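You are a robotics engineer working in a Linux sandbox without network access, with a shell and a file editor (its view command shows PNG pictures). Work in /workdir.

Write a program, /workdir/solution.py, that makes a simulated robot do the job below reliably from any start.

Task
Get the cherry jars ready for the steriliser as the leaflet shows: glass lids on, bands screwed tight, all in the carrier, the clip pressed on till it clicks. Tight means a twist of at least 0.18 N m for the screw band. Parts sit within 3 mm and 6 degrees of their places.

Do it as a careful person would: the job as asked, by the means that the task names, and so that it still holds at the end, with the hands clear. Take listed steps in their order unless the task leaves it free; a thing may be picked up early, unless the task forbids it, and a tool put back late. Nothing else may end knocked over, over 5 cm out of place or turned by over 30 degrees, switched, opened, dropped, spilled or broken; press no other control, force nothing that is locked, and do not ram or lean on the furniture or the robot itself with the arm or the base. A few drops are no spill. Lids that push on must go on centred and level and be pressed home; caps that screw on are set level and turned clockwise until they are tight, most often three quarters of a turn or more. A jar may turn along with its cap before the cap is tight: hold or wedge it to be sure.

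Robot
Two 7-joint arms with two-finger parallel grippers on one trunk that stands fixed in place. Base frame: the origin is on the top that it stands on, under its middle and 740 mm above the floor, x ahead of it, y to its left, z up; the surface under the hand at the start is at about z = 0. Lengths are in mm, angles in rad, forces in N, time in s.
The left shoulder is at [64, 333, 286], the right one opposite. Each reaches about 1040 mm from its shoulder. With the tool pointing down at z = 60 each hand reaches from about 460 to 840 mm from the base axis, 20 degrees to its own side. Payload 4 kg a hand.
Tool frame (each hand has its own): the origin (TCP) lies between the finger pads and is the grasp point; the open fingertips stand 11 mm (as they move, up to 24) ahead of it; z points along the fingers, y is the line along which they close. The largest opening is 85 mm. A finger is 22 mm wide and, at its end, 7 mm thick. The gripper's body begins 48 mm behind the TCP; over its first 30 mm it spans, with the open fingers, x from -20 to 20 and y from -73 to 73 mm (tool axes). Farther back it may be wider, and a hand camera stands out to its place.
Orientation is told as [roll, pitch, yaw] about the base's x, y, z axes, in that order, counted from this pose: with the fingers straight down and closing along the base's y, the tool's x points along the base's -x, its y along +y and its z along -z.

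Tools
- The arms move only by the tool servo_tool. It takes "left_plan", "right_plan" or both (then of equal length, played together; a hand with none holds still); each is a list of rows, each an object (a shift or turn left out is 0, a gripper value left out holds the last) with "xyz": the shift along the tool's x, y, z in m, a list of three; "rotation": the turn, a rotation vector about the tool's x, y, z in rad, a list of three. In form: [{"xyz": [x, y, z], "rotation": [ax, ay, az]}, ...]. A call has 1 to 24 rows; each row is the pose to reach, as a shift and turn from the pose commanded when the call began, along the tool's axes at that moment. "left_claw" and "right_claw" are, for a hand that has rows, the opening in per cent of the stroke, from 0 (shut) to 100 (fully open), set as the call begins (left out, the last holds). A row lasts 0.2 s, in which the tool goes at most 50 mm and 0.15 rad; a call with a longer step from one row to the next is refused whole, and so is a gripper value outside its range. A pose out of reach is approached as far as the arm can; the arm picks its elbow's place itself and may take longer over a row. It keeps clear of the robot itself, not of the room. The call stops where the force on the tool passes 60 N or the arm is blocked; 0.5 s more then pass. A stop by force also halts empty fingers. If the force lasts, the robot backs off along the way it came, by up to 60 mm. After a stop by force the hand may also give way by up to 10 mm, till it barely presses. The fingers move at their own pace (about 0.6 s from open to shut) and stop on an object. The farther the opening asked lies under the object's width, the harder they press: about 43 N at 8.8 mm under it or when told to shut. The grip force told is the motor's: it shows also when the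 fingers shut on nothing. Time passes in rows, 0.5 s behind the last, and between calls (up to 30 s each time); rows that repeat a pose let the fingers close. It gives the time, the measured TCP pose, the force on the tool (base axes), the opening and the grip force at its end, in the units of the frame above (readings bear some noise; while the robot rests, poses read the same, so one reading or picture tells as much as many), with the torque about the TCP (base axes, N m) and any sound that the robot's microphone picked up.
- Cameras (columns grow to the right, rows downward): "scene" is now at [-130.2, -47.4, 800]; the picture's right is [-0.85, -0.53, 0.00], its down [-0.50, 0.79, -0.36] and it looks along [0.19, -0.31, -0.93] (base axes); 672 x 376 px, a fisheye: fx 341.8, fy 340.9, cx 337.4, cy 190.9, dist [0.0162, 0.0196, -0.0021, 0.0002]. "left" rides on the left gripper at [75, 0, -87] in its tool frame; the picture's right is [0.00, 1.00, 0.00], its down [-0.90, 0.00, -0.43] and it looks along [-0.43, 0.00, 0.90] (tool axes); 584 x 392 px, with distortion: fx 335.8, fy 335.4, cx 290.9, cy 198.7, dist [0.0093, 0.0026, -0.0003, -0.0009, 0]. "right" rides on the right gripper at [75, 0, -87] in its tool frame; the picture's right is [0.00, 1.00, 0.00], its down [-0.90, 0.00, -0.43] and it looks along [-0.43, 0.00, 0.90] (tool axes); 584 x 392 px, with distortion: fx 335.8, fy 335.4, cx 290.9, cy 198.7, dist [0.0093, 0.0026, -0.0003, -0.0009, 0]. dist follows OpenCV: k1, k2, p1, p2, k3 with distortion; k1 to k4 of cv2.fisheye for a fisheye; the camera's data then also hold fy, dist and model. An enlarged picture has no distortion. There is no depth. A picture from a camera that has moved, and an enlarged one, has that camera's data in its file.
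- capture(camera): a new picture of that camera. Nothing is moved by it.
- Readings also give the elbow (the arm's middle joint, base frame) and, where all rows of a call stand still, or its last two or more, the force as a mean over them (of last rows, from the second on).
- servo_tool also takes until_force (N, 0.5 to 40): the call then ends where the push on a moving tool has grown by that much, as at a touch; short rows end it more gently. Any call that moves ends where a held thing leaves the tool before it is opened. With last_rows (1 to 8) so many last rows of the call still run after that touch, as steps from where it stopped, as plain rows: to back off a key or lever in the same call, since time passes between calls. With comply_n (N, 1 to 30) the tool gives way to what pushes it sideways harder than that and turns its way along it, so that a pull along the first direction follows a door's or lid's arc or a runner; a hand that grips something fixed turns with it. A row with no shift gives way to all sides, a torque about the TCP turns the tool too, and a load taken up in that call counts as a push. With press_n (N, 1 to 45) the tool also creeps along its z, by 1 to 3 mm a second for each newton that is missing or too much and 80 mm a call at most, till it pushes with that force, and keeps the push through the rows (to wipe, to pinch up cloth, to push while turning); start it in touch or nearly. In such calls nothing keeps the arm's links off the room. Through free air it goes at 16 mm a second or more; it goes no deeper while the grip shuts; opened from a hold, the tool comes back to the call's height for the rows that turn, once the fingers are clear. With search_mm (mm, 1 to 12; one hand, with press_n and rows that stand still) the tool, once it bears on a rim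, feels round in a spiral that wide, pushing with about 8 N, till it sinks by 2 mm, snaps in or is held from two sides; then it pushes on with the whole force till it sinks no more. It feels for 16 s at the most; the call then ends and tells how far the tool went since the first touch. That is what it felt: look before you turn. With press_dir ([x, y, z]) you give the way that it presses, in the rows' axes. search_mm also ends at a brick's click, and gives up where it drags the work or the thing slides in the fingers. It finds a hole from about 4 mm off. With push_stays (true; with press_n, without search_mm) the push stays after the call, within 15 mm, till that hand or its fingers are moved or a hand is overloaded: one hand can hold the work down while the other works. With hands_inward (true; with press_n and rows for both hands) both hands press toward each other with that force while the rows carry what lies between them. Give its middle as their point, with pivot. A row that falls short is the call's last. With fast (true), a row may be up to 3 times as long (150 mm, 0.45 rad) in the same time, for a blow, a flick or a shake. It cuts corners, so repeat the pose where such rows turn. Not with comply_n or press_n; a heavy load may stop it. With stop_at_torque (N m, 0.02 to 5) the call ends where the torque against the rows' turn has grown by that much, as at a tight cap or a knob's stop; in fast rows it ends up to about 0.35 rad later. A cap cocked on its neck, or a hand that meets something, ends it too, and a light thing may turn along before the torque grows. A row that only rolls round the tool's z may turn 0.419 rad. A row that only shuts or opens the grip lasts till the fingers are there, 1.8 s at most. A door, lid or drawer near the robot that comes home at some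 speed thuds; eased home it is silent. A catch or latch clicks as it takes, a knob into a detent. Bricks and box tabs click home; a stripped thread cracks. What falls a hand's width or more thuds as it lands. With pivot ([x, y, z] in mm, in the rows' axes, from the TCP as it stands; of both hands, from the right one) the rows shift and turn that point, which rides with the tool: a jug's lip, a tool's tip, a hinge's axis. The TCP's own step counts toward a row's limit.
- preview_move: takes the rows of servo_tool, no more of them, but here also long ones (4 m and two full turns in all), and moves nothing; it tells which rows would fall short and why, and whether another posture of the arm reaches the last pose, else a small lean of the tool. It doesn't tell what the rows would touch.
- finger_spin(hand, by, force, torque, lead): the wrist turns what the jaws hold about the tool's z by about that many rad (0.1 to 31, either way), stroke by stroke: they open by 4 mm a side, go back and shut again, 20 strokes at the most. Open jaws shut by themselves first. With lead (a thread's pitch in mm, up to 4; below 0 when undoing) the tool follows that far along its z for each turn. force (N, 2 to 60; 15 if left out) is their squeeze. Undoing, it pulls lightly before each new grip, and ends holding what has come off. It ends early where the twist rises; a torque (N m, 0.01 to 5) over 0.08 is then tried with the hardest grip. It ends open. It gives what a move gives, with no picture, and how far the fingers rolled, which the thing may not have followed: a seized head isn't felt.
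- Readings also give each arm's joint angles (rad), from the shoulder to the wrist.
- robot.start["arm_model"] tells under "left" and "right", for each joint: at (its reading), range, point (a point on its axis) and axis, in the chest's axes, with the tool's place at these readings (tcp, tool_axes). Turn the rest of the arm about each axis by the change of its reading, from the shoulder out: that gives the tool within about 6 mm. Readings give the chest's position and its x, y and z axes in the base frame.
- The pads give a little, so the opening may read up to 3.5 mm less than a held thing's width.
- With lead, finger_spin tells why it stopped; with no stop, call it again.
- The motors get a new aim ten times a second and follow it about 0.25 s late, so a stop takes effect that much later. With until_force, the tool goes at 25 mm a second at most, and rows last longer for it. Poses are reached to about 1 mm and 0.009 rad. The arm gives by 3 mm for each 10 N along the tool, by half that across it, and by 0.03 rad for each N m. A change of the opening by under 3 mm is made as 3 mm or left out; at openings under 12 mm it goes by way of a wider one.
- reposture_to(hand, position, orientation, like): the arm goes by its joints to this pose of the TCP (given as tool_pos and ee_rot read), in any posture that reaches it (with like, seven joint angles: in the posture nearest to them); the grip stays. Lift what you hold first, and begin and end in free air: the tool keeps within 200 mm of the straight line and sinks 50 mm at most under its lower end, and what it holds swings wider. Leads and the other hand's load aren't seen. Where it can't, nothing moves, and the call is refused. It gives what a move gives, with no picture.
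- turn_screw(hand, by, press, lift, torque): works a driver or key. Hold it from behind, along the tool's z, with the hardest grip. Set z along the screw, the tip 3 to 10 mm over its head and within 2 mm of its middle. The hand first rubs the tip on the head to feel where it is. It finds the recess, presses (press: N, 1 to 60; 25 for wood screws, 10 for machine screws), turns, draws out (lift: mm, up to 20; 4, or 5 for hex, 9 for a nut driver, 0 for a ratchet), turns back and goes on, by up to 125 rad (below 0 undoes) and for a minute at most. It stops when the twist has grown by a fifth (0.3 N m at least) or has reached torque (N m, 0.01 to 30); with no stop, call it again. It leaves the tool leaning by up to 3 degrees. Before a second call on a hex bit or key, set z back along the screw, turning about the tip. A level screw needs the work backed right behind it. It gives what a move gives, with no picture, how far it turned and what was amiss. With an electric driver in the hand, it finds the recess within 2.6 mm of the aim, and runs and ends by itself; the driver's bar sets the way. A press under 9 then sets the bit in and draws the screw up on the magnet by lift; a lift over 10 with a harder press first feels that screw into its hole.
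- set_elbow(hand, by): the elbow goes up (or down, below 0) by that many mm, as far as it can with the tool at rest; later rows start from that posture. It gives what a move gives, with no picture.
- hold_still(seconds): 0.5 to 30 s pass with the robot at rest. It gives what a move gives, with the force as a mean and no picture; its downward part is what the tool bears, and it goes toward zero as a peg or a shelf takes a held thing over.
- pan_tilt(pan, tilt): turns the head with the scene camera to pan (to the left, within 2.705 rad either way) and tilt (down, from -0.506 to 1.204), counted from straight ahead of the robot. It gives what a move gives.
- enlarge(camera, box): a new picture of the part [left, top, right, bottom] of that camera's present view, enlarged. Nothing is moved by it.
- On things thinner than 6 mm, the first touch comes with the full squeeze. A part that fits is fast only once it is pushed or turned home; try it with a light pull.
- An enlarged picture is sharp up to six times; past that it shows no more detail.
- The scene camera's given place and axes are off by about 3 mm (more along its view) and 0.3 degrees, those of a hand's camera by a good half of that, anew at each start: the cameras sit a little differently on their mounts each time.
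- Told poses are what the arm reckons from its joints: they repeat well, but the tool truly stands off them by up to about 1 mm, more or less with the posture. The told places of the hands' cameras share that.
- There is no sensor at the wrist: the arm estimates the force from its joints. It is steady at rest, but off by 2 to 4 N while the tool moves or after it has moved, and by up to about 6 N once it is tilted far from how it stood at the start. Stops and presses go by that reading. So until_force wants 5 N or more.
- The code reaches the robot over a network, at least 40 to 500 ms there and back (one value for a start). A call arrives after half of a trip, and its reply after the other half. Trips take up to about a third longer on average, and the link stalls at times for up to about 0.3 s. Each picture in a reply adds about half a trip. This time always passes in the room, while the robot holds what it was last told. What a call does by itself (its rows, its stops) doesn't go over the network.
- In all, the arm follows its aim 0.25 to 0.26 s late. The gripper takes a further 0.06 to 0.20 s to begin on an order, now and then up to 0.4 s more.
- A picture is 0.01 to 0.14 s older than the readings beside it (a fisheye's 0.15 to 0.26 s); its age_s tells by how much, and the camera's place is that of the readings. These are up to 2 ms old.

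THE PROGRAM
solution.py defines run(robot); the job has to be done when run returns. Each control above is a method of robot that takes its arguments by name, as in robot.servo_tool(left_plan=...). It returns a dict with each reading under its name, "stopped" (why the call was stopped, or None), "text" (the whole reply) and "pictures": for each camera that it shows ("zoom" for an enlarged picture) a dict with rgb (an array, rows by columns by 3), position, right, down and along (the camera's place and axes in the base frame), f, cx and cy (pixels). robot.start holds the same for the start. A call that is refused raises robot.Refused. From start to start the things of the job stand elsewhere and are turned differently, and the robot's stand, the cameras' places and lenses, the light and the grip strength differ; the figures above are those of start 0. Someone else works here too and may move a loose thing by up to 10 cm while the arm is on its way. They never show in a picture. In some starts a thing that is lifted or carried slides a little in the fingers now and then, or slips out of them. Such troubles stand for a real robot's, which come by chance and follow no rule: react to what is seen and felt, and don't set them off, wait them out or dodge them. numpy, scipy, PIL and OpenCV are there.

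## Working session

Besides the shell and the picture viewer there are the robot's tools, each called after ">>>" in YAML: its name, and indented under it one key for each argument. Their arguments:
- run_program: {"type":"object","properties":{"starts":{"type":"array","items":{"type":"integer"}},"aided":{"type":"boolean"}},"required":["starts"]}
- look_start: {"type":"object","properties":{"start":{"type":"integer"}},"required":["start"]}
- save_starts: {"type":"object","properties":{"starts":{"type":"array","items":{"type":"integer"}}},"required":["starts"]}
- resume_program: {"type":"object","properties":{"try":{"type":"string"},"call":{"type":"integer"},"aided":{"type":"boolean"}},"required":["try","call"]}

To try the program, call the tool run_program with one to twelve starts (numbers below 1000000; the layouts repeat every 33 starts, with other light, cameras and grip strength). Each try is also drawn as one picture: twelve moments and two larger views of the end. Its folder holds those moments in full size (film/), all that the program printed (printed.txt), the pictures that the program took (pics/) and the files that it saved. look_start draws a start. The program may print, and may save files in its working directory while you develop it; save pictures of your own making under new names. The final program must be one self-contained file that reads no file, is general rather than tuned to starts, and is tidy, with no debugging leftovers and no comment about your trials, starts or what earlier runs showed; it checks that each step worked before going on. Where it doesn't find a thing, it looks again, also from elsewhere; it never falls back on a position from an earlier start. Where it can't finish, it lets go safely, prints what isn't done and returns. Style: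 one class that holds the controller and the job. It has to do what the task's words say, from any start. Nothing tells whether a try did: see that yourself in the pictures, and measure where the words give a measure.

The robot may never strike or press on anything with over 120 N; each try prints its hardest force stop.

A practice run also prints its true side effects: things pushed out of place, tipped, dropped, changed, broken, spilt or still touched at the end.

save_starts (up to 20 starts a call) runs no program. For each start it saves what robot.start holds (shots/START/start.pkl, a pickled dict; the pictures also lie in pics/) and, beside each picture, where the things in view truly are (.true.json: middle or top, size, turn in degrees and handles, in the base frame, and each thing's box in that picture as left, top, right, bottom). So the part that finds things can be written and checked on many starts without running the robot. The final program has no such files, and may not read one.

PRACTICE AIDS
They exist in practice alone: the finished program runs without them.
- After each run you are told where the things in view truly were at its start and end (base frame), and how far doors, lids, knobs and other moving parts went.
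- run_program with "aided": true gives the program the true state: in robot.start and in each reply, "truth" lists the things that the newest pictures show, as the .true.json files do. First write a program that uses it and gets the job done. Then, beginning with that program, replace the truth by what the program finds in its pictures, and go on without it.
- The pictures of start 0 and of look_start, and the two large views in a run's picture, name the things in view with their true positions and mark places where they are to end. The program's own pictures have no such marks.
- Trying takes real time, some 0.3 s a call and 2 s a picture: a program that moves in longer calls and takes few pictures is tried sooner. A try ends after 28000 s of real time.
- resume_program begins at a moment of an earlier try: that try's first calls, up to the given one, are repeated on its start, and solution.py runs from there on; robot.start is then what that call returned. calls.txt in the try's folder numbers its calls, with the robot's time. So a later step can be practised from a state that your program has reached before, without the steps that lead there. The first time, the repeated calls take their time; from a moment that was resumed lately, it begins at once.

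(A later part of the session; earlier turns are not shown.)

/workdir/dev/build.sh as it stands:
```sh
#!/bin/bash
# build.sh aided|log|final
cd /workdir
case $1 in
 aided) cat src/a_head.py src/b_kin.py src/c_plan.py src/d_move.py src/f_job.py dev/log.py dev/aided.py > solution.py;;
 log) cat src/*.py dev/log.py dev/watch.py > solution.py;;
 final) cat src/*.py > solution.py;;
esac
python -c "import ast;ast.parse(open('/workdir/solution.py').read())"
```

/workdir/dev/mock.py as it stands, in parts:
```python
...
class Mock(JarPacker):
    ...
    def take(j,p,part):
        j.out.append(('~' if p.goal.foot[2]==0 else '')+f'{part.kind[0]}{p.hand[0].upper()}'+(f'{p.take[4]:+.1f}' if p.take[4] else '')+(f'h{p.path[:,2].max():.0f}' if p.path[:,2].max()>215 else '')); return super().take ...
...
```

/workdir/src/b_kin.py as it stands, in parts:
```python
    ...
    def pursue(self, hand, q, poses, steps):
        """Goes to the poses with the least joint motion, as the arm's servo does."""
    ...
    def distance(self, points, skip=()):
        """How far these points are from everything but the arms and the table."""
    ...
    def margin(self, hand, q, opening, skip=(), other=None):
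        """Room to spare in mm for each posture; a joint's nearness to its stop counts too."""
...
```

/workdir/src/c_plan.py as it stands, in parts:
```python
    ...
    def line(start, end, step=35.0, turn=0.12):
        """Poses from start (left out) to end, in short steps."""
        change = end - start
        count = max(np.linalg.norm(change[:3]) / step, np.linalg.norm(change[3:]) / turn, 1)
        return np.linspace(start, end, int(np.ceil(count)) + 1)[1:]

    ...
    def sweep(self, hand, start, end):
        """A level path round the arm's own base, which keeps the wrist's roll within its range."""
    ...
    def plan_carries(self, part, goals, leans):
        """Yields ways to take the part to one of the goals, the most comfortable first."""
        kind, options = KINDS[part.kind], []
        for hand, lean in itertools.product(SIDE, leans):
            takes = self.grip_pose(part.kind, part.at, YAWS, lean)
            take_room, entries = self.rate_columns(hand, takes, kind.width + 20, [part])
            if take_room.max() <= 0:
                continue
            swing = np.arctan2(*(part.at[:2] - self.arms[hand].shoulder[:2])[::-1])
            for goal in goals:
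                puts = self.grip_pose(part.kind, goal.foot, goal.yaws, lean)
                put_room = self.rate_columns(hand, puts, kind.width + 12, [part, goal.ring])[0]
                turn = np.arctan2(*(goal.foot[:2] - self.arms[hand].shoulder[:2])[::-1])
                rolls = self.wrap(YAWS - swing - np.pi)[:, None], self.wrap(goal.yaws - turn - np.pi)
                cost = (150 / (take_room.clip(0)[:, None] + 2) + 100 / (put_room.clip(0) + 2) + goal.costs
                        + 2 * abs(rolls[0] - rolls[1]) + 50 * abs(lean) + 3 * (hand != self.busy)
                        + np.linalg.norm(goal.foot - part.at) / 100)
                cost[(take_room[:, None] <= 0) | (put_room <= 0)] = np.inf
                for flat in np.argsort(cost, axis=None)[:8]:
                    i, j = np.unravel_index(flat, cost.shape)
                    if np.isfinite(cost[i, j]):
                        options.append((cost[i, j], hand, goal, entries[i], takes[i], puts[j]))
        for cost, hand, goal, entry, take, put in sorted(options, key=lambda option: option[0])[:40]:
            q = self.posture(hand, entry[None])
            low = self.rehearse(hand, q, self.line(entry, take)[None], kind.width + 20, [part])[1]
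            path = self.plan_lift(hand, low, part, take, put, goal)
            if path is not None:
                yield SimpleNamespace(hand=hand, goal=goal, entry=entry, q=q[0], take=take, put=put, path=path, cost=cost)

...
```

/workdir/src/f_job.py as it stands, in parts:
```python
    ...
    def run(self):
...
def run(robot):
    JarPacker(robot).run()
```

```bash
cd /workdir && cat > /tmp/dbg.py <<'E'
import sys; sys.argv=['x']
exec(open('/workdir/dev/mock.py').read().split("if __name__")[0])
np.set_printoptions(precision=2,suppress=True,linewidth=250)
class D(Mock):
    dbg=False
    def plan_lift(j,hand,q,part,take,put,goal):
        r=super().plan_lift(hand,q,part,take,put,goal)
        if part.at[1]>380: print(hand,take,put,r is not None)
        if part.at[1]>380 and hand=='left' and not j.dbg:
            j.dbg=True
            ends=[np.r_[p[:2],350,p[3:]] for p in (take,put)]; arc=j.sweep(hand,*ends); arc[:, 3] += np.round((take[3] - arc[0, 3]) / (2 * np.pi)) * 2 * np.pi
            for p in np.vstack([j.line(take,arc[0]),arc]):
                q,e=j.pursue(hand,q,p[None],3); print(p,q[0],e,j.margin(hand,q,56,[part]),j.distance(p[None,:3]-[0,0,8],[part]))
        return r
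j=D(19); j.run(); print(' '.join(j.out))
E
OMP_NUM_THREADS=1 python /tmp/dbg.py 2>&1 | head -130
```

```text
right [-88.65 389.69  50.39   4.97   0.17] [143.98 221.97  54.39  -1.48   0.17] False
right [-88.32 389.83  50.39   5.24   0.17] [143.98 221.97  54.39  -1.48   0.17] False
right [-88.65 389.69  50.39   4.97   0.17] [143.64 221.98  54.39  -1.73   0.17] False
right [-89.   389.65  50.39   4.71   0.17] [143.98 221.97  54.39  -1.48   0.17] False
right [-88.32 389.83  50.39   5.24   0.17] [143.64 221.98  54.39  -1.73   0.17] False
right [-89.   389.65  50.39   4.71   0.17] [143.64 221.98  54.39  -1.73   0.17] False
right [-89.35 389.69  50.39   4.45   0.17] [143.98 221.97  54.39  -1.48   0.17] False
right [-89.35 389.69  50.39   4.45   0.17] [143.64 221.98  54.39  -1.73   0.17] False
right [-89.35 389.69  50.39   1.31  -0.17] [144.4  224.56  54.39  -1.98  -0.17] False
right [-89.   389.65  50.39   1.57  -0.17] [144.4  224.56  54.39  -1.98  -0.17] False
right [-89.   388.41  50.56   1.57  -0.33] [145.46 225.36  54.56  -2.23  -0.33] False
right [-89.   388.41  50.56   1.57  -0.33] [144.9  225.69  54.56  -1.98  -0.33] False
right [-88.33 388.5   50.56   4.97   0.33] [144.09 220.74  54.56  -1.48   0.33] False
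right [-89.   388.41  50.56   4.71   0.33] [144.09 220.74  54.56  -1.48   0.33] False
right [-87.7  388.75  50.56   5.24   0.33] [144.09 220.74  54.56  -1.48   0.33] False
right [-88.39 388.72  50.54   4.97   0.3 ] [141.18  17.95  50.54   5.24   0.3 ] False
right [-88.39 388.72  50.54   4.97   0.3 ] [141.67  18.33  50.54   5.5    0.3 ] False
right [-88.39 388.72  50.54   4.97   0.3 ] [260.    97.64  50.54   4.71   0.3 ] False
right [-88.39 388.72  50.54   4.97   0.3 ] [142.05  18.82  50.54   5.76   0.3 ] False
right [-88.39 388.72  50.54   4.97   0.3 ] [140.61  17.72  50.54   4.97   0.3 ] False
right [-88.39 388.72  50.54   4.97   0.3 ] [142.28  19.39  50.54   6.02   0.3 ] False
right [-88.39 388.72  50.54   4.97   0.3 ] [138.33  18.33  50.54   3.93   0.3 ] False
right [-88.39 388.72  50.54   4.97   0.3 ] [260.61  97.72  50.54   4.97   0.3 ] False
right [-88.39 388.72  50.54   4.97   0.3 ] [142.36  20.    50.54   0.     0.3 ] False
right [-88.39 388.72  50.54   4.97   0.3 ] [181.67 -41.67  50.54   5.5    0.3 ] False
right [-88.39 388.72  50.54   4.97   0.3 ] [182.05 -41.18  50.54   5.76   0.3 ] False
right [-88.39 388.72  50.54   4.97   0.3 ] [177.72 -39.39  50.54   2.88   0.3 ] False
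right [-88.39 388.72  50.54   4.97   0.3 ] [137.95  21.18  50.54   2.62   0.3 ] False
right [-88.39 388.72  50.54   4.97   0.3 ] [177.64 -40.    50.54   3.14   0.3 ] False
right [-88.39 388.72  50.54   4.97   0.3 ] [261.18  97.95  50.54   5.24   0.3 ] False
right [-88.39 388.72  50.54   4.97   0.3 ] [182.28 -40.61  50.54   6.02   0.3 ] False
right [-88.39 388.72  50.54   4.97   0.3 ] [241.67 -81.67  50.54   5.5    0.3 ] False
right [-88.39 388.72  50.54   4.97   0.3 ] [177.95 -38.82  50.54   2.62   0.3 ] False
right [-88.39 388.72  50.54   4.97   0.3 ] [259.39  97.72  50.54   4.45   0.3 ] False
right [-88.39 388.72  50.54   4.97   0.3 ] [182.36 -40.    50.54   0.     0.3 ] False
right [-88.39 388.72  50.54   4.97   0.3 ] [237.95 -78.82  50.54   2.62   0.3 ] False
right [-88.39 388.72  50.54   4.97   0.3 ] [261.67  98.33  50.54   5.5    0.3 ] False
right [-88.39 388.72  50.54   4.97   0.3 ] [242.05 -81.18  50.54   5.76   0.3 ] False
right [-88.39 388.72  50.54   4.97   0.3 ] [241.18 -82.05  50.54   5.24   0.3 ] False
right [-88.39 388.72  50.54   4.97   0.3 ] [178.33 -38.33  50.54   2.36   0.3 ] False
right [-88.39 388.72  50.54   4.97   0.3 ] [237.72 -79.39  50.54   2.88   0.3 ] False
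right [-88.39 388.72  50.54   4.97   0.3 ] [238.33 -78.33  50.54   2.36   0.3 ] False
right [-89.   388.64  50.54   4.71   0.3 ] [260.    97.64  50.54   4.71   0.3 ] False
right [-88.39 388.72  50.54   4.97   0.3 ] [242.28 -80.61  50.54   6.02   0.3 ] False
right [-88.39 388.72  50.54   4.97   0.3 ] [238.82 -77.95  50.54   2.09   0.3 ] False
right [-88.39 388.72  50.54   4.97   0.3 ] [258.33 101.67  50.54   2.36   0.3 ] False
right [-89.   388.64  50.54   4.71   0.3 ] [260.61  97.72  50.54   4.97   0.3 ] False
right [-89.   388.64  50.54   1.57  -0.3 ] [237.95 -78.82  50.54   5.76  -0.3 ] False
right [-89.   388.64  50.54   1.57  -0.3 ] [178.33 -38.33  50.54   5.5   -0.3 ] False
right [-89.   388.64  50.54   1.57  -0.3 ] [237.72 -79.39  50.54   6.02  -0.3 ] False
right [-89.   388.64  50.54   1.57  -0.3 ] [238.33 -78.33  50.54   5.5   -0.3 ] False
right [-89.   388.64  50.54   1.57  -0.3 ] [238.82 -77.95  50.54   5.24  -0.3 ] False
right [-89.   388.64  50.54   1.57  -0.3 ] [178.82 -37.95  50.54   5.24  -0.3 ] False
right [-89.   388.64  50.54   1.57  -0.3 ] [138.33  21.67  50.54   5.5   -0.3 ] False
right [-89.   388.64  50.54   1.57  -0.3 ] [138.82  17.95  50.54   1.05  -0.3 ] False
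Not finished: a jar is out of reach.
jR v jR+0.2h280
```

```bash
cd /workdir && python - <<'E'
p='src/c_plan.py'; s=open(p).read()
s=s.replace("np.argsort(cost, axis=None)[:8]","np.argsort(cost, axis=None)[:12:4]").replace("key=lambda option: option[0])[:40]:","key=lambda option: option[0]):")
open(p,'w').write(s)
E
(OMP_NUM_THREADS=1 python dev/mock.py 19 27 16 > /tmp/a.txt & OMP_NUM_THREADS=1 python dev/mock.py 4 7 28 ; wait; cat /tmp/a.txt); bash dev/build.sh aided
```

```text
4 v jR v jR-0.2 ~jL-0.6h280 jL lL v lR+0.2 lR-0.3 v bR v bL v bR Tr:105/3- v v Tr:105/14- v v Tl:0/7 v cL | 661s rep48 cpu10
7 v v jR v jR-0.2 jL-0.3h351 v lR lR-0.2 lR bR v bL bL+0.3 v Tr:50/4 v v Tr:105/14- v v v Tl:0/10 v v cR | 686s rep58 cpu13
28 jL jL jL lL lL lL-0.2 bL+0.2 bR ~bR-0.6 bL noroute noroute noroute noroute noroute noroute noroute noroute noroute noroute noroute noroute Tl:160/26- Tl:0/3 v v Tr:0/12 v v cR | 640s rep43 cpu36
Not finished: the second hand finds no way to a jar.
19 jR v jR-0.2 v ~jR+0.6h350 jR+0.2 v lL-0.2 lL+0.3 lL-0.3 v bR bR bR-0.2 v Tr:105/13- v v | 471s rep29 cpu17
27 v jL jL-0.2 v ~jR v jL lL+0.2 v lR-0.3 ~lR v lL bL v bR-0.3 v bL+0.3 Tl:50/4 v v Tl:105/18- v noroute noroute noroute noroute noroute noroute noroute noroute Tl:105/11- cL | 742s rep56 cpu14
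16 jR jR jL lL lR lR-0.2 bR bR bL Tl:105/16- Tl:0/12 v v Tr:0/12 v v cR | 642s rep48 cpu13
```

>>> run_program:
  starts: [16,37,40,33,34,60,61,38,39,44,46,48]
  aided: true

```text
start 16: the program ran to its end; ended at 906 s after 434 calls; force stops 0; side effects: mill works leaflet was pushed out of place; picture: runs/023_start16/film.png
truly, at the start (base frame, mm): jar carrier middle [276.0, 61.0, 57.0], turned 98.0 degrees; cherry jar middle [443.0, 331.0, 39.0], turned -89.0 degrees; glass lid middle [172.0, -122.0, 7.0], turned 107.0 degrees; cherry jar middle [470.0, 167.0, 39.0], turned -63.0 degrees; glass lid middle [315.0, -317.0, 7.0], turned 79.0 degrees; cherry jar middle [270.0, 236.0, 39.0], turned -13.0 degrees; glass lid middle [529.0, -206.0, 7.0], turned 113.0 degrees; screw band middle [500.0, 70.0, 11.0], turned 111.0 degrees; screw band middle [316.0, -160.0, 11.0], turned 83.0 degrees; screw band middle [207.0, -294.0, 11.0], turned -73.0 degrees; spring clip middle [497.0, -89.0, 14.0], turned -80.0 degrees; jar leaflet middle [650.0, 119.0, 133.0], turned -82.0 degrees
truly, at the end (base frame, mm): jar carrier middle [276.0, 61.0, 57.0], turned 98.0 degrees; cherry jar middle [230.0, 53.0, 43.0], turned 127.0 degrees; glass lid middle [307.0, 23.0, 83.0], turned 29.0 degrees; cherry jar middle [307.0, 22.0, 43.0], turned -156.0 degrees; glass lid middle [296.0, 105.0, 83.0], turned 28.0 degrees; cherry jar middle [295.0, 106.0, 43.0], turned -119.0 degrees; glass lid middle [230.0, 54.0, 83.0], turned 85.0 degrees; screw band middle [307.0, 22.0, 81.0], turned -176.0 degrees; screw band middle [230.0, 53.0, 81.0], turned -157.0 degrees; screw band middle [295.0, 106.0, 81.0], turned 38.0 degrees; spring clip middle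 [276.0, 61.0, 107.0], turned -50.0 degrees; jar leaflet middle [650.0, 119.0, 133.0], turned -82.0 degrees; knurled nut middle [155.0, 698.0, 6.0], turned -82.0 degrees; scrap dish middle [241.0, 579.0, 11.0], turned -82.0 degrees

start 37: the program ran to its end; ended at 230 s after 123 calls; force stops 2, the hardest at 73 N; side effects: none; picture: runs/023_start37/film.png
truly, at the start (base frame, mm): jar carrier middle [115.0, 117.0, 57.0], turned -64.0 degrees; cherry jar middle [-109.0, 173.0, 39.0], turned -74.0 degrees; glass lid middle [79.0, -161.0, 7.0], turned -126.0 degrees; cherry jar middle [-25.0, 420.0, 39.0], turned -113.0 degrees; glass lid middle [230.0, -149.0, 7.0], turned -144.0 degrees; cherry jar middle [4.0, 222.0, 39.0], turned 64.0 degrees; glass lid middle [233.0, -248.0, 7.0], turned 140.0 degrees; screw band middle [301.0, -198.0, 11.0], turned 62.0 degrees; screw band middle [231.0, 221.0, 11.0], turned 153.0 degrees; screw band middle [395.0, -140.0, 11.0], turned 106.0 degrees; spring clip middle [337.0, -6.0, 14.0], turned 81.0 degrees; jar leaflet middle [394.0, 273.0, 133.0], turned -56.0 degrees
truly, at the end (base frame, mm): jar carrier middle [91.0, 97.0, 57.0], turned -66.0 degrees; cherry jar middle [134.0, 118.0, 43.0], turned -79.0 degrees; glass lid middle [79.0, -161.0, 7.0], turned -126.0 degrees; cherry jar middle [175.0, 339.0, 28.0], turned -29.0 degrees; glass lid middle [230.0, -149.0, 7.0], turned -144.0 degrees; cherry jar middle [52.0, 125.0, 43.0], turned 13.0 degrees; glass lid middle [233.0, -248.0, 7.0], turned 140.0 degrees; screw band middle [301.0, -198.0, 11.0], turned 62.0 degrees; screw band middle [146.0, 196.0, 11.0], turned -147.0 degrees; screw band middle [395.0, -140.0, 11.0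], turned 106.0 degrees; spring clip middle [292.0, -37.0, 14.0], turned 92.0 degrees
Not finished: a jar could not be brought to its place.

start 40: the program ran to its end; ended at 258 s after 175 calls; force stops 0; side effects: none; picture: runs/023_start40/film.png
truly, at the start (base frame, mm): jar carrier middle [111.0, 138.0, 57.0], turned -57.0 degrees; cherry jar middle [-106.0, 175.0, 39.0], turned 47.0 degrees; glass lid middle [218.0, -29.0, 7.0], turned 108.0 degrees; cherry jar middle [-110.0, 400.0, 39.0], turned -87.0 degrees; glass lid middle [429.0, -94.0, 7.0], turned 83.0 degrees; cherry jar middle [-50.0, 239.0, 39.0], turned 136.0 degrees; glass lid middle [202.0, -139.0, 7.0], turned -3.0 degrees; screw band middle [86.0, -106.0, 11.0], turned 114.0 degrees; screw band middle [256.0, 188.0, 11.0], turned 18.0 degrees; screw band middle [156.0, -218.0, 11.0], turned 115.0 degrees; spring clip middle [326.0, 40.0, 14.0], turned -13.0 degrees; jar leaflet middle [350.0, 331.0, 133.0], turned -50.0 degrees
truly, at the end (base frame, mm): jar carrier middle [67.0, 123.0, 57.0], turned -67.0 degrees; cherry jar middle [111.0, 143.0, 43.0], turned 43.0 degrees; cherry jar middle [116.0, -13.0, 25.0], turned -163.0 degrees; cherry jar middle [30.0, 152.0, 43.0], turned 70.0 degrees; glass lid middle [202.0, -139.0, 7.0], turned -3.0 degrees; screw band middle [86.0, -106.0, 11.0], turned 114.0 degrees; screw band middle [199.0, 83.0, 11.0], turned -7.0 degrees; screw band middle [156.0, -218.0, 11.0], turned 115.0 degrees; jar leaflet middle [315.0, -59.0, 44.0], turned -76.0 degrees
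Not finished: a lid could not be brought to its place.

start 33: the program crashed; ended at 412 s after 249 calls; force stops 3, the hardest at 88 N; side effects: none; picture: runs/023_start33/film.png
truly, at the start (base frame, mm): jar carrier middle [276.0, -173.0, 57.0], turned -55.0 degrees; cherry jar middle [10.0, -183.0, 39.0], turned 40.0 degrees; glass lid middle [509.0, -452.0, 7.0], turned -80.0 degrees; cherry jar middle [109.0, -4.0, 39.0], turned 32.0 degrees; glass lid middle [395.0, -307.0, 7.0], turned -29.0 degrees; cherry jar middle [225.0, 58.0, 39.0], turned 151.0 degrees; glass lid middle [218.0, -323.0, 7.0], turned 31.0 degrees; screw band middle [354.0, -29.0, 11.0], turned 47.0 degrees; screw band middle [298.0, -547.0, 11.0], turned -103.0 degrees; screw band middle [659.0, -303.0, 11.0], turned 34.0 degrees; spring clip middle [523.0, -275.0, 14.0], turned -46.0 degrees; jar leaflet middle [512.0, 67.0, 133.0], turned -44.0 degrees
truly, at the end (base frame, mm): jar carrier middle [262.0, -196.0, 57.0], turned -53.0 degrees; cherry jar middle [219.0, -178.0, 43.0], turned 62.0 degrees; glass lid middle [219.0, -178.0, 83.0], turned -15.0 degrees; cherry jar middle [300.0, -168.0, 43.0], turned -70.0 degrees; glass lid middle [300.0, -169.0, 83.0], turned -83.0 degrees; cherry jar middle [269.0, -245.0, 43.0], turned 118.0 degrees; glass lid middle [269.0, -244.0, 83.0], turned 39.0 degrees; screw band middle [300.0, -168.0, 82.0], turned 95.0 degrees; screw band middle [269.0, -245.0, 88.0], turned -35.0 degrees; screw band middle [219.0, -178.0, 88.0], turned 69.0 degrees; spring clip middle [523.0, -275.0, 14.0], turned -46.0 degrees; jar leaflet middle [484.0, 75.0, 133.0], turned -15.0 degrees
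Traceback (most recent call last):
  File "solution.py", line 776, in run
    Dev(robot).run()
    ~~~~~~~~~~~~~~^^
  File "solution.py", line 577, in run
    self.screw(ring)
    ~~~~~~~~~~^^^^^^
  File "solution.py", line 658, in screw
    self.tighten(ring)
    ~~~~~~~~~~~~^^^^^^
  File "solution.py", line 688, in tighten
    if self.send(hand, top.q) and self.travel(helper, hold.q) and self.reachable(helper, approach):
                                  ~~~~~~~~~~~^^^^^^^^^^^^^^^^
  File "solution.py", line 528, in travel
    self.rise(hand, height)
    ~~~~~~~~~^^^^^^^^^^^^^^
  File "solution.py", line 514, in rise
    return self.move(hand, pose + UP * (height - pose[2]), 45.0)
           ~~~~~~~~~^^^^^^^^^^^^^^^^^^^^^^^^^^^^^^^^^^^^^^^^^^^^
  File "solution.py", line 497, in move
    return self.follow(hand, self.line(self.pose(hand, pose), pose, step), **options)
           ~~~~~~~~~~~^^^^^^^^^^^^^^^^^^^^^^^^^^^^^^^^^^^^^^^^^^^^^^^^^^^^^^^^^^^^^^^
  File "solution.py", line 770, in follow
    e=super().follow(hand,path,**o)
  File "solution.py", line 481, in follow
    reply = self.call("servo_tool", **{hand + "_plan": self.rows(hand, poses)}, **options)
  File "solution.py", line 754, in call
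    try: r=super().call(control,**a)
           ~~~~~~~~~~~~^^^^^^^^^^^^^
  File "solution.py", line 450, in call
    reply = getattr(self.robot, control)(**arguments)
Refused: row 1 steps farther than a row can; nothing moved

start 34: the program ran to its end; ended at 726 s after 416 calls; force stops 0; side effects: none; picture: runs/023_start34/film.png
truly, at the start (base frame, mm): jar carrier middle [213.0, 45.0, 57.0], turned -167.0 degrees; cherry jar middle [425.0, 114.0, 39.0], turned -151.0 degrees; glass lid middle [170.0, -206.0, 7.0], turned -41.0 degrees; cherry jar middle [245.0, 314.0, 39.0], turned 28.0 degrees; glass lid middle [15.0, -90.0, 7.0], turned -14.0 degrees; cherry jar middle [402.0, 236.0, 39.0], turned -135.0 degrees; glass lid middle [235.0, -366.0, 7.0], turned -7.0 degrees; screw band middle [404.0, -10.0, 11.0], turned -168.0 degrees; screw band middle [76.0, -182.0, 11.0], turned 51.0 degrees; screw band middle [433.0, -320.0, 11.0], turned 49.0 degrees; spring clip middle [327.0, -194.0, 14.0], turned -74.0 degrees; jar leaflet middle [600.0, -71.0, 133.0], turned -103.0 degrees
truly, at the end (base frame, mm): jar carrier middle [213.0, 45.0, 57.0], turned -167.0 degrees; cherry jar middle [249.0, 79.0, 43.0], turned 130.0 degrees; glass lid middle [249.0, 79.0, 83.0], turned -104.0 degrees; cherry jar middle [224.0, -1.0, 43.0], turned -91.0 degrees; glass lid middle [224.0, -1.0, 83.0], turned -88.0 degrees; cherry jar middle [167.0, 61.0, 43.0], turned 146.0 degrees; glass lid middle [167.0, 61.0, 83.0], turned -45.0 degrees; screw band middle [224.0, -1.0, 81.0], turned -115.0 degrees; screw band middle [167.0, 61.0, 81.0], turned 162.0 degrees; screw band middle [249.0, 79.0, 81.0], turned -174.0 degrees; spring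 clip middle [213.0, 45.0, 107.0], turned -29.0 degrees; jar leaflet middle [600.0, -71.0, 133.0], turned -103.0 degrees; knurled nut middle [339.0, 645.0, 6.0], turned -103.0 degrees

start 60: the program ran to its end; ended at 326 s after 204 calls; force stops 4, the hardest at 89 N; side effects: none; picture: runs/023_start60/film.png
truly, at the start (base frame, mm): jar carrier middle [149.0, -201.0, 57.0], turned -49.0 degrees; cherry jar middle [-62.0, -119.0, 39.0], turned -155.0 degrees; glass lid middle [550.0, -309.0, 7.0], turned -78.0 degrees; cherry jar middle [-32.0, 130.0, 39.0], turned 101.0 degrees; glass lid middle [289.0, -341.0, 7.0], turned -123.0 degrees; cherry jar middle [221.0, -7.0, 39.0], turned -122.0 degrees; glass lid middle [270.0, -609.0, 7.0], turned 91.0 degrees; screw band middle [318.0, -87.0, 11.0], turned 171.0 degrees; screw band middle [248.0, -488.0, 11.0], turned 24.0 degrees; screw band middle [433.0, -339.0, 11.0], turned -133.0 degrees; spring clip middle [361.0, -252.0, 14.0], turned -44.0 degrees; jar leaflet middle [441.0, 31.0, 133.0], turned -49.0 degrees
truly, at the end (base frame, mm): 
Not finished: a lid could not be brought to its place.

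start 61: the program ran to its end; ended at 720 s after 417 calls; force stops 0; side effects: none; picture: runs/023_start61/film.png
truly, at the start (base frame, mm): jar carrier middle [388.0, -154.0, 57.0], turned 102.0 degrees; cherry jar middle [209.0, 35.0, 39.0], turned 92.0 degrees; glass lid middle [187.0, -116.0, 7.0], turned -98.0 degrees; cherry jar middle [278.0, 122.0, 39.0], turned 24.0 degrees; glass lid middle [153.0, -288.0, 7.0], turned 173.0 degrees; cherry jar middle [479.0, 40.0, 39.0], turned -102.0 degrees; glass lid middle [212.0, -204.0, 7.0], turned -73.0 degrees; screw band middle [23.0, -456.0, 11.0], turned -74.0 degrees; screw band middle [231.0, -542.0, 11.0], turned 12.0 degrees; screw band middle [231.0, -345.0, 11.0], turned 139.0 degrees; spring clip middle [412.0, -399.0, 14.0], turned -96.0 degrees; jar leaflet middle [617.0, -227.0, 133.0], turned -100.0 degrees
truly, at the end (base frame, mm): jar carrier middle [388.0, -154.0, 57.0], turned 102.0 degrees; cherry jar middle [342.0, -165.0, 43.0], turned 13.0 degrees; glass lid middle [343.0, -166.0, 83.0], turned -161.0 degrees; cherry jar middle [422.0, -189.0, 43.0], turned -88.0 degrees; glass lid middle [404.0, -109.0, 83.0], turned 154.0 degrees; cherry jar middle [403.0, -109.0, 43.0], turned 149.0 degrees; glass lid middle [421.0, -189.0, 83.0], turned -154.0 degrees; screw band middle [403.0, -109.0, 81.0], turned -174.0 degrees; screw band middle [342.0, -165.0, 81.0], turned -169.0 degrees; screw band middle [422.0, -189.0, 81.0], turned -114.0 degrees; spring clip middle [388.0, -154.0, 107.0], turned -51.0 degrees; jar leaflet middle [649.0, -199.0, 133.0], turned -94.0 degrees

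start 38: the program ran to its end; ended at 820 s after 449 calls; force stops 0; side effects: mill works leaflet was pushed out of place; picture: runs/023_start38/film.png
truly, at the start (base frame, mm): jar carrier middle [227.0, -94.0, 57.0], turned 84.0 degrees; cherry jar middle [146.0, 49.0, 39.0], turned 10.0 degrees; glass lid middle [445.0, -111.0, 7.0], turned -132.0 degrees; cherry jar middle [200.0, 166.0, 39.0], turned -151.0 degrees; glass lid middle [246.0, -251.0, 7.0], turned -138.0 degrees; cherry jar middle [329.0, 149.0, 39.0], turned -144.0 degrees; screw band middle [85.0, -229.0, 11.0], turned 9.0 degrees; screw band middle [345.0, -272.0, 11.0], turned 117.0 degrees; screw band middle [337.0, -463.0, 11.0], turned 102.0 degrees; spring clip middle [460.0, -334.0, 14.0], turned -77.0 degrees; jar leaflet middle [639.0, -150.0, 133.0], turned -89.0 degrees
truly, at the end (base frame, mm): jar carrier middle [228.0, -94.0, 57.0], turned 84.0 degrees; cherry jar middle [257.0, -55.0, 43.0], turned -110.0 degrees; glass lid middle [257.0, -54.0, 83.0], turned 102.0 degrees; cherry jar middle [180.0, -88.0, 43.0], turned 104.0 degrees; glass lid middle [247.0, -136.0, 83.0], turned 116.0 degrees; cherry jar middle [248.0, -137.0, 43.0], turned 96.0 degrees; glass lid middle [179.0, -87.0, 83.0], turned 161.0 degrees; screw band middle [180.0, -88.0, 81.0], turned 142.0 degrees; screw band middle [248.0, -137.0, 81.0], turned 172.0 degrees; screw band middle [257.0, -55.0, 81.0], turned -98.0 degrees; spring clip middle [228.0, -94.0, 107.0], turned -17.0 degrees; jar leaflet middle [639.0, -150.0, 133.0], turned -89.0 degrees; rusty cone middle [197.0, 836.0, 18.0], turned -89.0 degrees

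start 39: the program ran to its end; ended at 953 s after 522 calls; force stops 4, the hardest at 85 N; side effects: none; picture: runs/023_start39/film.png
truly, at the start (base frame, mm): jar carrier middle [218.0, 27.0, 57.0], turned 61.0 degrees; cherry jar middle [66.0, 220.0, 39.0], turned -161.0 degrees; glass lid middle [453.0, -219.0, 7.0], turned -40.0 degrees; cherry jar middle [-45.0, -129.0, 39.0], turned 1.0 degrees; glass lid middle [254.0, -366.0, 7.0], turned -114.0 degrees; cherry jar middle [-29.0, 143.0, 39.0], turned 86.0 degrees; glass lid middle [535.0, -245.0, 7.0], turned -94.0 degrees; screw band middle [383.0, -165.0, 11.0], turned 42.0 degrees; screw band middle [156.0, -280.0, 11.0], turned 158.0 degrees; screw band middle [573.0, -123.0, 11.0], turned 126.0 degrees; spring clip middle [451.0, -31.0, 14.0], turned -37.0 degrees; jar leaflet middle [384.0, 213.0, 133.0], turned -30.0 degrees
truly, at the end (base frame, mm): jar carrier middle [132.0, -12.0, 57.0], turned 48.0 degrees; cherry jar middle [123.0, -59.0, 43.0], turned 74.0 degrees; glass lid middle [96.0, 19.0, 83.0], turned -102.0 degrees; cherry jar middle [97.0, 20.0, 43.0], turned -105.0 degrees; glass lid middle [122.0, -59.0, 83.0], turned 164.0 degrees; cherry jar middle [177.0, 2.0, 43.0], turned -90.0 degrees; glass lid middle [176.0, 3.0, 83.0], turned -164.0 degrees; screw band middle [123.0, -59.0, 82.0], turned 138.0 degrees; screw band middle [97.0, 20.0, 81.0], turned -149.0 degrees; screw band middle [177.0, 2.0, 81.0], turned 158.0 degrees; spring clip middle [132.0, -12.0, 107.0], turned -29.0 degrees; jar leaflet middle [325.0, 36.0, 133.0], turned -98.0 degrees

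start 44: the program crashed; ended at 520 s after 308 calls; force stops 1, the hardest at 77 N; side effects: dining chair was pushed out of place; dining chair is still touched; picture: runs/023_start44/film.png
truly, at the start (base frame, mm): jar carrier middle [274.0, -120.0, 57.0], turned -41.0 degrees; cherry jar middle [90.0, -137.0, 39.0], turned 128.0 degrees; glass lid middle [330.0, -284.0, 7.0], turned -142.0 degrees; cherry jar middle [215.0, 177.0, 39.0], turned 61.0 degrees; glass lid middle [448.0, -544.0, 7.0], turned 52.0 degrees; cherry jar middle [133.0, -1.0, 39.0], turned 79.0 degrees; glass lid middle [616.0, -354.0, 7.0], turned 23.0 degrees; screw band middle [344.0, 23.0, 11.0], turned 143.0 degrees; screw band middle [283.0, -426.0, 11.0], turned 157.0 degrees; screw band middle [623.0, -198.0, 11.0], turned 157.0 degrees; spring clip middle [510.0, -149.0, 14.0], turned -41.0 degrees; jar leaflet middle [515.0, 91.0, 133.0], turned -41.0 degrees
truly, at the end (base frame, mm): jar carrier middle [259.0, -154.0, 57.0], turned -39.0 degrees; cherry jar middle [13.0, -184.0, 26.0], turned 169.0 degrees; glass lid middle [276.0, -197.0, 83.0], turned -138.0 degrees; cherry jar middle [276.0, -198.0, 43.0], turned 22.0 degrees; cherry jar middle [290.0, -116.0, 43.0], turned -102.0 degrees; glass lid middle [289.0, -116.0, 83.0], turned -129.0 degrees; screw band middle [290.0, -116.0, 81.0], turned 106.0 degrees; screw band middle [276.0, -198.0, 88.0], turned -91.0 degrees; screw band middle [4.0, -228.0, 27.0], turned -14.0 degrees; jar leaflet middle [446.0, -60.0, 139.0], turned -35.0 degrees
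Traceback (most recent call last):
  File "solution.py", line 776, in run
    Dev(robot).run()
    ~~~~~~~~~~~~~~^^
  File "solution.py", line 577, in run
    self.screw(ring)
    ~~~~~~~~~~^^^^^^
  File "solution.py", line 658, in screw
    self.tighten(ring)
    ~~~~~~~~~~~~^^^^^^
  File "solution.py", line 688, in tighten
    if self.send(hand, top.q) and self.travel(helper, hold.q) and self.reachable(helper, approach):
                                  ~~~~~~~~~~~^^^^^^^^^^^^^^^^
  File "solution.py", line 528, in travel
    self.rise(hand, height)
    ~~~~~~~~~^^^^^^^^^^^^^^
  File "solution.py", line 514, in rise
    return self.move(hand, pose + UP * (height - pose[2]), 45.0)
           ~~~~~~~~~^^^^^^^^^^^^^^^^^^^^^^^^^^^^^^^^^^^^^^^^^^^^
  File "solution.py", line 497, in move
    return self.follow(hand, self.line(self.pose(hand, pose), pose, step), **options)
           ~~~~~~~~~~~^^^^^^^^^^^^^^^^^^^^^^^^^^^^^^^^^^^^^^^^^^^^^^^^^^^^^^^^^^^^^^^
  File "solution.py", line 770, in follow
    e=super().follow(hand,path,**o)
  File "solution.py", line 481, in follow
    reply = self.call("servo_tool", **{hand + "_plan": self.rows(hand, poses)}, **options)
  File "solution.py", line 754, in call
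    try: r=super().call(control,**a)
           ~~~~~~~~~~~~^^^^^^^^^^^^^
  File "solution.py", line 450, in call
    reply = getattr(self.robot, control)(**arguments)
Refused: row 1 steps farther than a row can; nothing moved

start 46: the program crashed; ended at 579 s after 339 calls; force stops 1, the hardest at 93 N; side effects: cherry band is still touched; preserves leaflet is still touched; picture: runs/023_start46/film.png
truly, at the start (base frame, mm): jar carrier middle [234.0, -66.0, 57.0], turned -49.0 degrees; cherry jar middle [46.0, 126.0, 39.0], turned -15.0 degrees; glass lid middle [318.0, -324.0, 7.0], turned -137.0 degrees; cherry jar middle [-1.0, 198.0, 39.0], turned -147.0 degrees; glass lid middle [48.0, -161.0, 7.0], turned -131.0 degrees; cherry jar middle [138.0, 102.0, 39.0], turned -48.0 degrees; glass lid middle [345.0, -420.0, 7.0], turned 127.0 degrees; screw band middle [281.0, 102.0, 11.0], turned 82.0 degrees; screw band middle [421.0, -349.0, 11.0], turned -177.0 degrees; screw band middle [624.0, -112.0, 11.0], turned -43.0 degrees; spring clip middle [452.0, -202.0, 14.0], turned -33.0 degrees; jar leaflet middle [448.0, 170.0, 133.0], turned -42.0 degrees
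truly, at the end (base frame, mm): jar carrier middle [159.0, -171.0, 57.0], turned -38.0 degrees; cherry jar middle [188.0, -134.0, 43.0], turned -143.0 degrees; glass lid middle [175.0, -217.0, 83.0], turned -129.0 degrees; cherry jar middle [176.0, -216.0, 43.0], turned -155.0 degrees; glass lid middle [185.0, -55.0, 190.0], turned -150.0 degrees; cherry jar middle [175.0, -63.0, 153.0], turned -111.0 degrees; glass lid middle [188.0, -134.0, 83.0], turned 119.0 degrees; screw band middle [188.0, -134.0, 82.0], turned -168.0 degrees; screw band middle [176.0, -216.0, 88.0], turned -111.0 degrees; screw band middle [184.0, -56.0, 189.0], turned 128.0 degrees; spring clip middle [421.0, -256.0, 14.0], turned -11.0 degrees; jar leaflet middle [288.0, -62.0, 149.0], turned -26.0 degrees
Traceback (most recent call last):
  File "solution.py", line 776, in run
    Dev(robot).run()
    ~~~~~~~~~~~~~~^^
  File "solution.py", line 577, in run
    self.screw(ring)
    ~~~~~~~~~~^^^^^^
  File "solution.py", line 658, in screw
    self.tighten(ring)
    ~~~~~~~~~~~~^^^^^^
  File "solution.py", line 717, in tighten
    self.follow(hand, np.vstack([station, plan.lift[::-1] + offset])[:-1])
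    ~~~~~~~~~~~^^^^^^^^^^^^^^^^^^^^^^^^^^^^^^^^^^^^^^^^^^^^^^^^^^^^^^^^^^^
  File "solution.py", line 770, in follow
    e=super().follow(hand,path,**o)
  File "solution.py", line 481, in follow
    reply = self.call("servo_tool", **{hand + "_plan": self.rows(hand, poses)}, **options)
  File "solution.py", line 754, in call
    try: r=super().call(control,**a)
           ~~~~~~~~~~~~^^^^^^^^^^^^^
  File "solution.py", line 450, in call
    reply = getattr(self.robot, control)(**arguments)
Refused: row 1 steps farther than a row can; nothing moved

start 48: the program ran to its end; ended at 712 s after 399 calls; force stops 0; side effects: none; picture: runs/023_start48/film.png
truly, at the start (base frame, mm): jar carrier middle [339.0, -148.0, 57.0], turned 179.0 degrees; cherry jar middle [245.0, 93.0, 39.0], turned -168.0 degrees; glass lid middle [438.0, -511.0, 7.0], turned 156.0 degrees; cherry jar middle [152.0, -76.0, 39.0], turned -138.0 degrees; glass lid middle [277.0, -432.0, 7.0], turned -90.0 degrees; cherry jar middle [171.0, 29.0, 39.0], turned -78.0 degrees; glass lid middle [671.0, -218.0, 7.0], turned -91.0 degrees; screw band middle [209.0, -316.0, 11.0], turned 130.0 degrees; screw band middle [396.0, -403.0, 11.0], turned -144.0 degrees; screw band middle [520.0, -411.0, 11.0], turned -136.0 degrees; spring clip middle [531.0, -242.0, 14.0], turned -33.0 degrees; jar leaflet middle [516.0, 78.0, 133.0], turned -47.0 degrees
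truly, at the end (base frame, mm): jar carrier middle [339.0, -148.0, 57.0], turned 179.0 degrees; cherry jar middle [299.0, -123.0, 43.0], turned 82.0 degrees; glass lid middle [299.0, -123.0, 83.0], turned 133.0 degrees; cherry jar middle [339.0, -195.0, 43.0], turned 136.0 degrees; glass lid middle [382.0, -126.0, 83.0], turned -113.0 degrees; cherry jar middle [382.0, -125.0, 43.0], turned -146.0 degrees; glass lid middle [340.0, -196.0, 83.0], turned -177.0 degrees; screw band middle [299.0, -123.0, 81.0], turned -138.0 degrees; screw band middle [339.0, -195.0, 81.0], turned -35.0 degrees; screw band middle [382.0, -125.0, 81.0], turned -3.0 degrees; spring clip middle [339.0, -148.0, 107.0], turned -3.0 degrees; jar leaflet middle [516.0, 78.0, 133.0], turned -47.0 degrees; grinder leaflet middle [-20.0, 635.0, 133.0], turned -46.0 degrees
```

```bash
cd /workdir && for s in 37 40 33 60 39 44 46; do echo "== $s"; grep -n -i -E "stopp|force|REFUSED|blocked|thud|left the|slip" runs/023_start$s/log.txt | grep -v "until_force': [0-9]*} " | cut -c1-330 | head -5; done; grep -c SURVEY runs/023_start*/log.txt
```

```text
== 37
89:59 131s put<fetch L 21 {} [329.7, 358.8, 178.9] [0.016, -0.529, -3.049] F [-1.4, 1.2, -0.3] Tz 0.13 w 51.6 ['stops so far: 1, the hardest at 60 N', 'stopped in row 16 (left hand): the force on the tool passed its limit at 60 N (the readings are from after the stop); the commanded pose is now the measured one']
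90:60 132s grip<put<fetch L 1 {'left_claw': 84.7} [329.5, 359.2, 178.8] [0.016, -0.529, -3.046] F [-1.7, 0.8, 2.3] Tz 0.09 w 72.4 ['heard: thud', 'stops so far: 1, the hardest at 60 N']
165:112 210s take R 2 {'right_claw': 84.7} [319.3, 189.4, 235.2] [-0.141, 0.031, 2.547] F [0.9, 1.7, 0.4] Tz -0.07 w 76.4 ['hardest press of base, trunk or arm so far: 64 N', 'stops so far: 3, the hardest at 73 N', 'stopped in row 2 (right hand): the force on the tool passed its limit at 73 N (the readings are from after the sto
== 40
== 33
14:13 32s swing<travel<send L 0 {} [318.9, 84.6, 256.9] [-0.145, -0.016, 0.3] F [-1.4, 2.1, 0.3] Tz 0.17 w 85.3 ['stops so far: 1, the hardest at 71 N', 'stopped (left hand): the force on the tool passed its limit at 71 N (the readings are from after the stop); the commanded pose is now the measured one']
17:15 35s swing<travel<send L 0 {} [307.8, 59.2, 294.9] [-0.112, -0.054, 0.136] F [-1.5, 0.7, -0.5] Tz 0.23 w 85.6 ['stops so far: 2, the hardest at 85 N', 'stopped (left hand): the force on the tool passed its limit at 85 N (the readings are from after the stop); the commanded pose is now the measured one']
402:248 412s swing<travel<tighten L 0 {} [522.1, 139.5, 242.4] [0.653, 0.881, 1.864] F [-2.0, 1.6, 1.4] Tz 0.1 w 58.1 ['stops so far: 3, the hardest at 88 N', 'stopped (left hand): the force on the tool passed its limit at 88 N (the readings are from after the stop); the commanded pose is now the measured one']
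403:249 rise servo_tool REFUSED row 1 steps farther than a row can; nothing moved
== 60
14:13 32s swing<travel<send L 0 {} [252.9, -1.7, 232.9] [0.054, -0.047, -2.07] F [0.2, 3.8, 4.8] Tz 0.09 w 85.5 ['stops so far: 1, the hardest at 71 N', 'stopped (left hand): the force on the tool passed its limit at 71 N (the readings are from after the stop); the commanded pose is now the measured one']
17:15 35s swing<travel<send L 0 {} [246.5, -5.3, 276.0] [0.012, -0.035, -2.079] F [1.5, 1.7, 5.3] Tz -0.08 w 85.5 ['stops so far: 2, the hardest at 74 N', 'stopped (left hand): the force on the tool passed its limit at 74 N (the readings are from after the stop); the commanded pose is now the measured one']
20:17 38s swing<travel<send L 0 {} [236.2, -16.5, 276.1] [0.009, -0.009, -2.091] F [-1.8, 3.7, 13.1] Tz -0.06 w 85.5 ['stops so far: 3, the hardest at 89 N', 'stopped (left hand): the force on the tool passed its limit at 89 N (the readings are from after the stop); the commanded pose is now the measured one']
21:18 47s swing<travel<send L 0 {} [242.5, -16.6, 261.3] [-0.058, 0.127, 1.489] F [-6.0, 4.0, 15.6] Tz -0.12 w 81.7 ['stops so far: 4, the hardest at 89 N', 'stopped (left hand): the force on the tool passed its limit at 70 N (the readings are from after the stop); the commanded pose is now the measured one']
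211:137 252s put<fetch R 22 {} [280.6, -601.5, 156.3] [0.004, 0.005, 2.656] F [-1.7, -1.4, -0.2] Tz 0.06 w 15.2 ['heard: thud', 'stops so far: 4, the hardest at 89 N', 'stopped in row 5 (right hand): the held thing left the tool; the commanded pose is now the measured one']
== 39
141:90 170s put<fetch L 16 {} [254.8, -363.5, 43.9] [0.002, -0.173, -1.835] F [0.1, 1.6, 0.1] Tz 0.03 w 0.0 ['stopped in row 1 (left hand): the held thing left the tool; the commanded pose is now the measured one']
159:106 201s take L 2 {'left_claw': 77.6} [452.5, -124.2, 237.8] [-0.042, -0.047, -2.122] F [-1.5, 1.2, -1.1] Tz -0.04 w 66.3 ['stops so far: 1, the hardest at 73 N', 'stopped in row 2 (left hand): the force on the tool passed its limit at 73 N (the readings are from after the stop); the commanded pose is now the measured one']
424:270 499s roll<tighten L 5 {'stop_at_torque': 0.4} [112.8, 21.6, 203.3] [0.0, -0.002, -0.457] F [0.7, 0.8, -4.3] Tz -0.58 w 54.9 ['stops so far: 1, the hardest at 73 N', 'stopped in row 3 (left hand): the torque grew by the amount asked; the commanded pose is now the measured one']
684:453 848s tighten L 4 {'left_claw': 82.4} [294.6, 73.6, 101.3] [-0.42, 1.347, 0.33] F [5.4, 4.7, 2.8] Tz 0.36 w 72.3 ['stops so far: 2, the hardest at 85 N', 'stopped in row 4 (left hand): the force on the tool passed its limit at 85 N (the readings are from after the stop); the commanded pose is now the measured one']
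695:462 861s roll<tighten R 10 {'stop_at_torque': 0.4} [201.6, 16.0, 106.9] [0.009, 0.011, 0.007] F [1.3, 0.2, -0.5] Tz 0.09 w 0.0 ['stops so far: 2, the hardest at 85 N', 'stopped in row 10 (right hand): the held thing left the tool; the commanded pose is now the measured one']
== 44
400:253 412s roll<tighten R 10 {'stop_at_torque': 0.4} [303.0, -86.4, 99.0] [0.016, 0.021, 1.391] F [1.2, 0.5, -1.0] Tz 0.0 w 0.0 ['stopped in row 4 (right hand): the held thing left the tool; the commanded pose is now the measured one']
475:307 520s swing<travel<tighten L 0 {} [446.7, 166.5, 232.0] [0.391, -0.737, -2.433] F [-1.9, 10.6, 8.8] Tz 0.88 w 70.1 ['stops so far: 1, the hardest at 77 N', 'stopped (left hand): the force on the tool passed its limit at 77 N (the readings are from after the stop); the commanded pose is now the measured one']
476:308 rise servo_tool REFUSED row 1 steps farther than a row can; nothing moved
== 46
349:216 378s tighten L 4 {'left_claw': 82.4} [352.8, 10.6, 118.5] [-0.178, 1.19, 0.375] F [4.9, 4.4, -0.1] Tz 0.24 w 72.3 ['stops so far: 1, the hardest at 93 N', 'stopped in row 4 (left hand): the force on the tool passed its limit at 93 N (the readings are from after the stop); the commanded pose is now the measured one']
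512:329 569s tighten L 2 {'left_claw': 82.4} [232.6, -10.9, 164.6] [-0.011, -1.152, -2.436] F [3.7, 3.1, -3.5] Tz 0.23 w 70.8 ['stops so far: 1, the hardest at 93 N', 'stopped in row 2 (left hand): the held thing left the tool; the commanded pose is now the measured one']
517:334 575s roll<tighten R 5 {'stop_at_torque': 0.4} [184.1, -55.4, 205.4] [0.017, -0.007, -2.567] F [0.7, -0.2, -1.8] Tz 0.01 w 54.9 ['stops so far: 1, the hardest at 93 N', 'stopped in row 5 (right hand): the torque grew by the amount asked; the commanded pose is now the measured one']
524:339 tighten<screw servo_tool REFUSED row 1 steps farther than a row can; nothing moved
runs/023_start16/log.txt:2
runs/023_start33/log.txt:1
runs/023_start34/log.txt:1
runs/023_start37/log.txt:3
runs/023_start38/log.txt:1
runs/023_start39/log.txt:3
runs/023_start40/log.txt:1
runs/023_start44/log.txt:1
runs/023_start46/log.txt:1
runs/023_start48/log.txt:1
runs/023_start60/log.txt:10
runs/023_start61/log.txt:1
```

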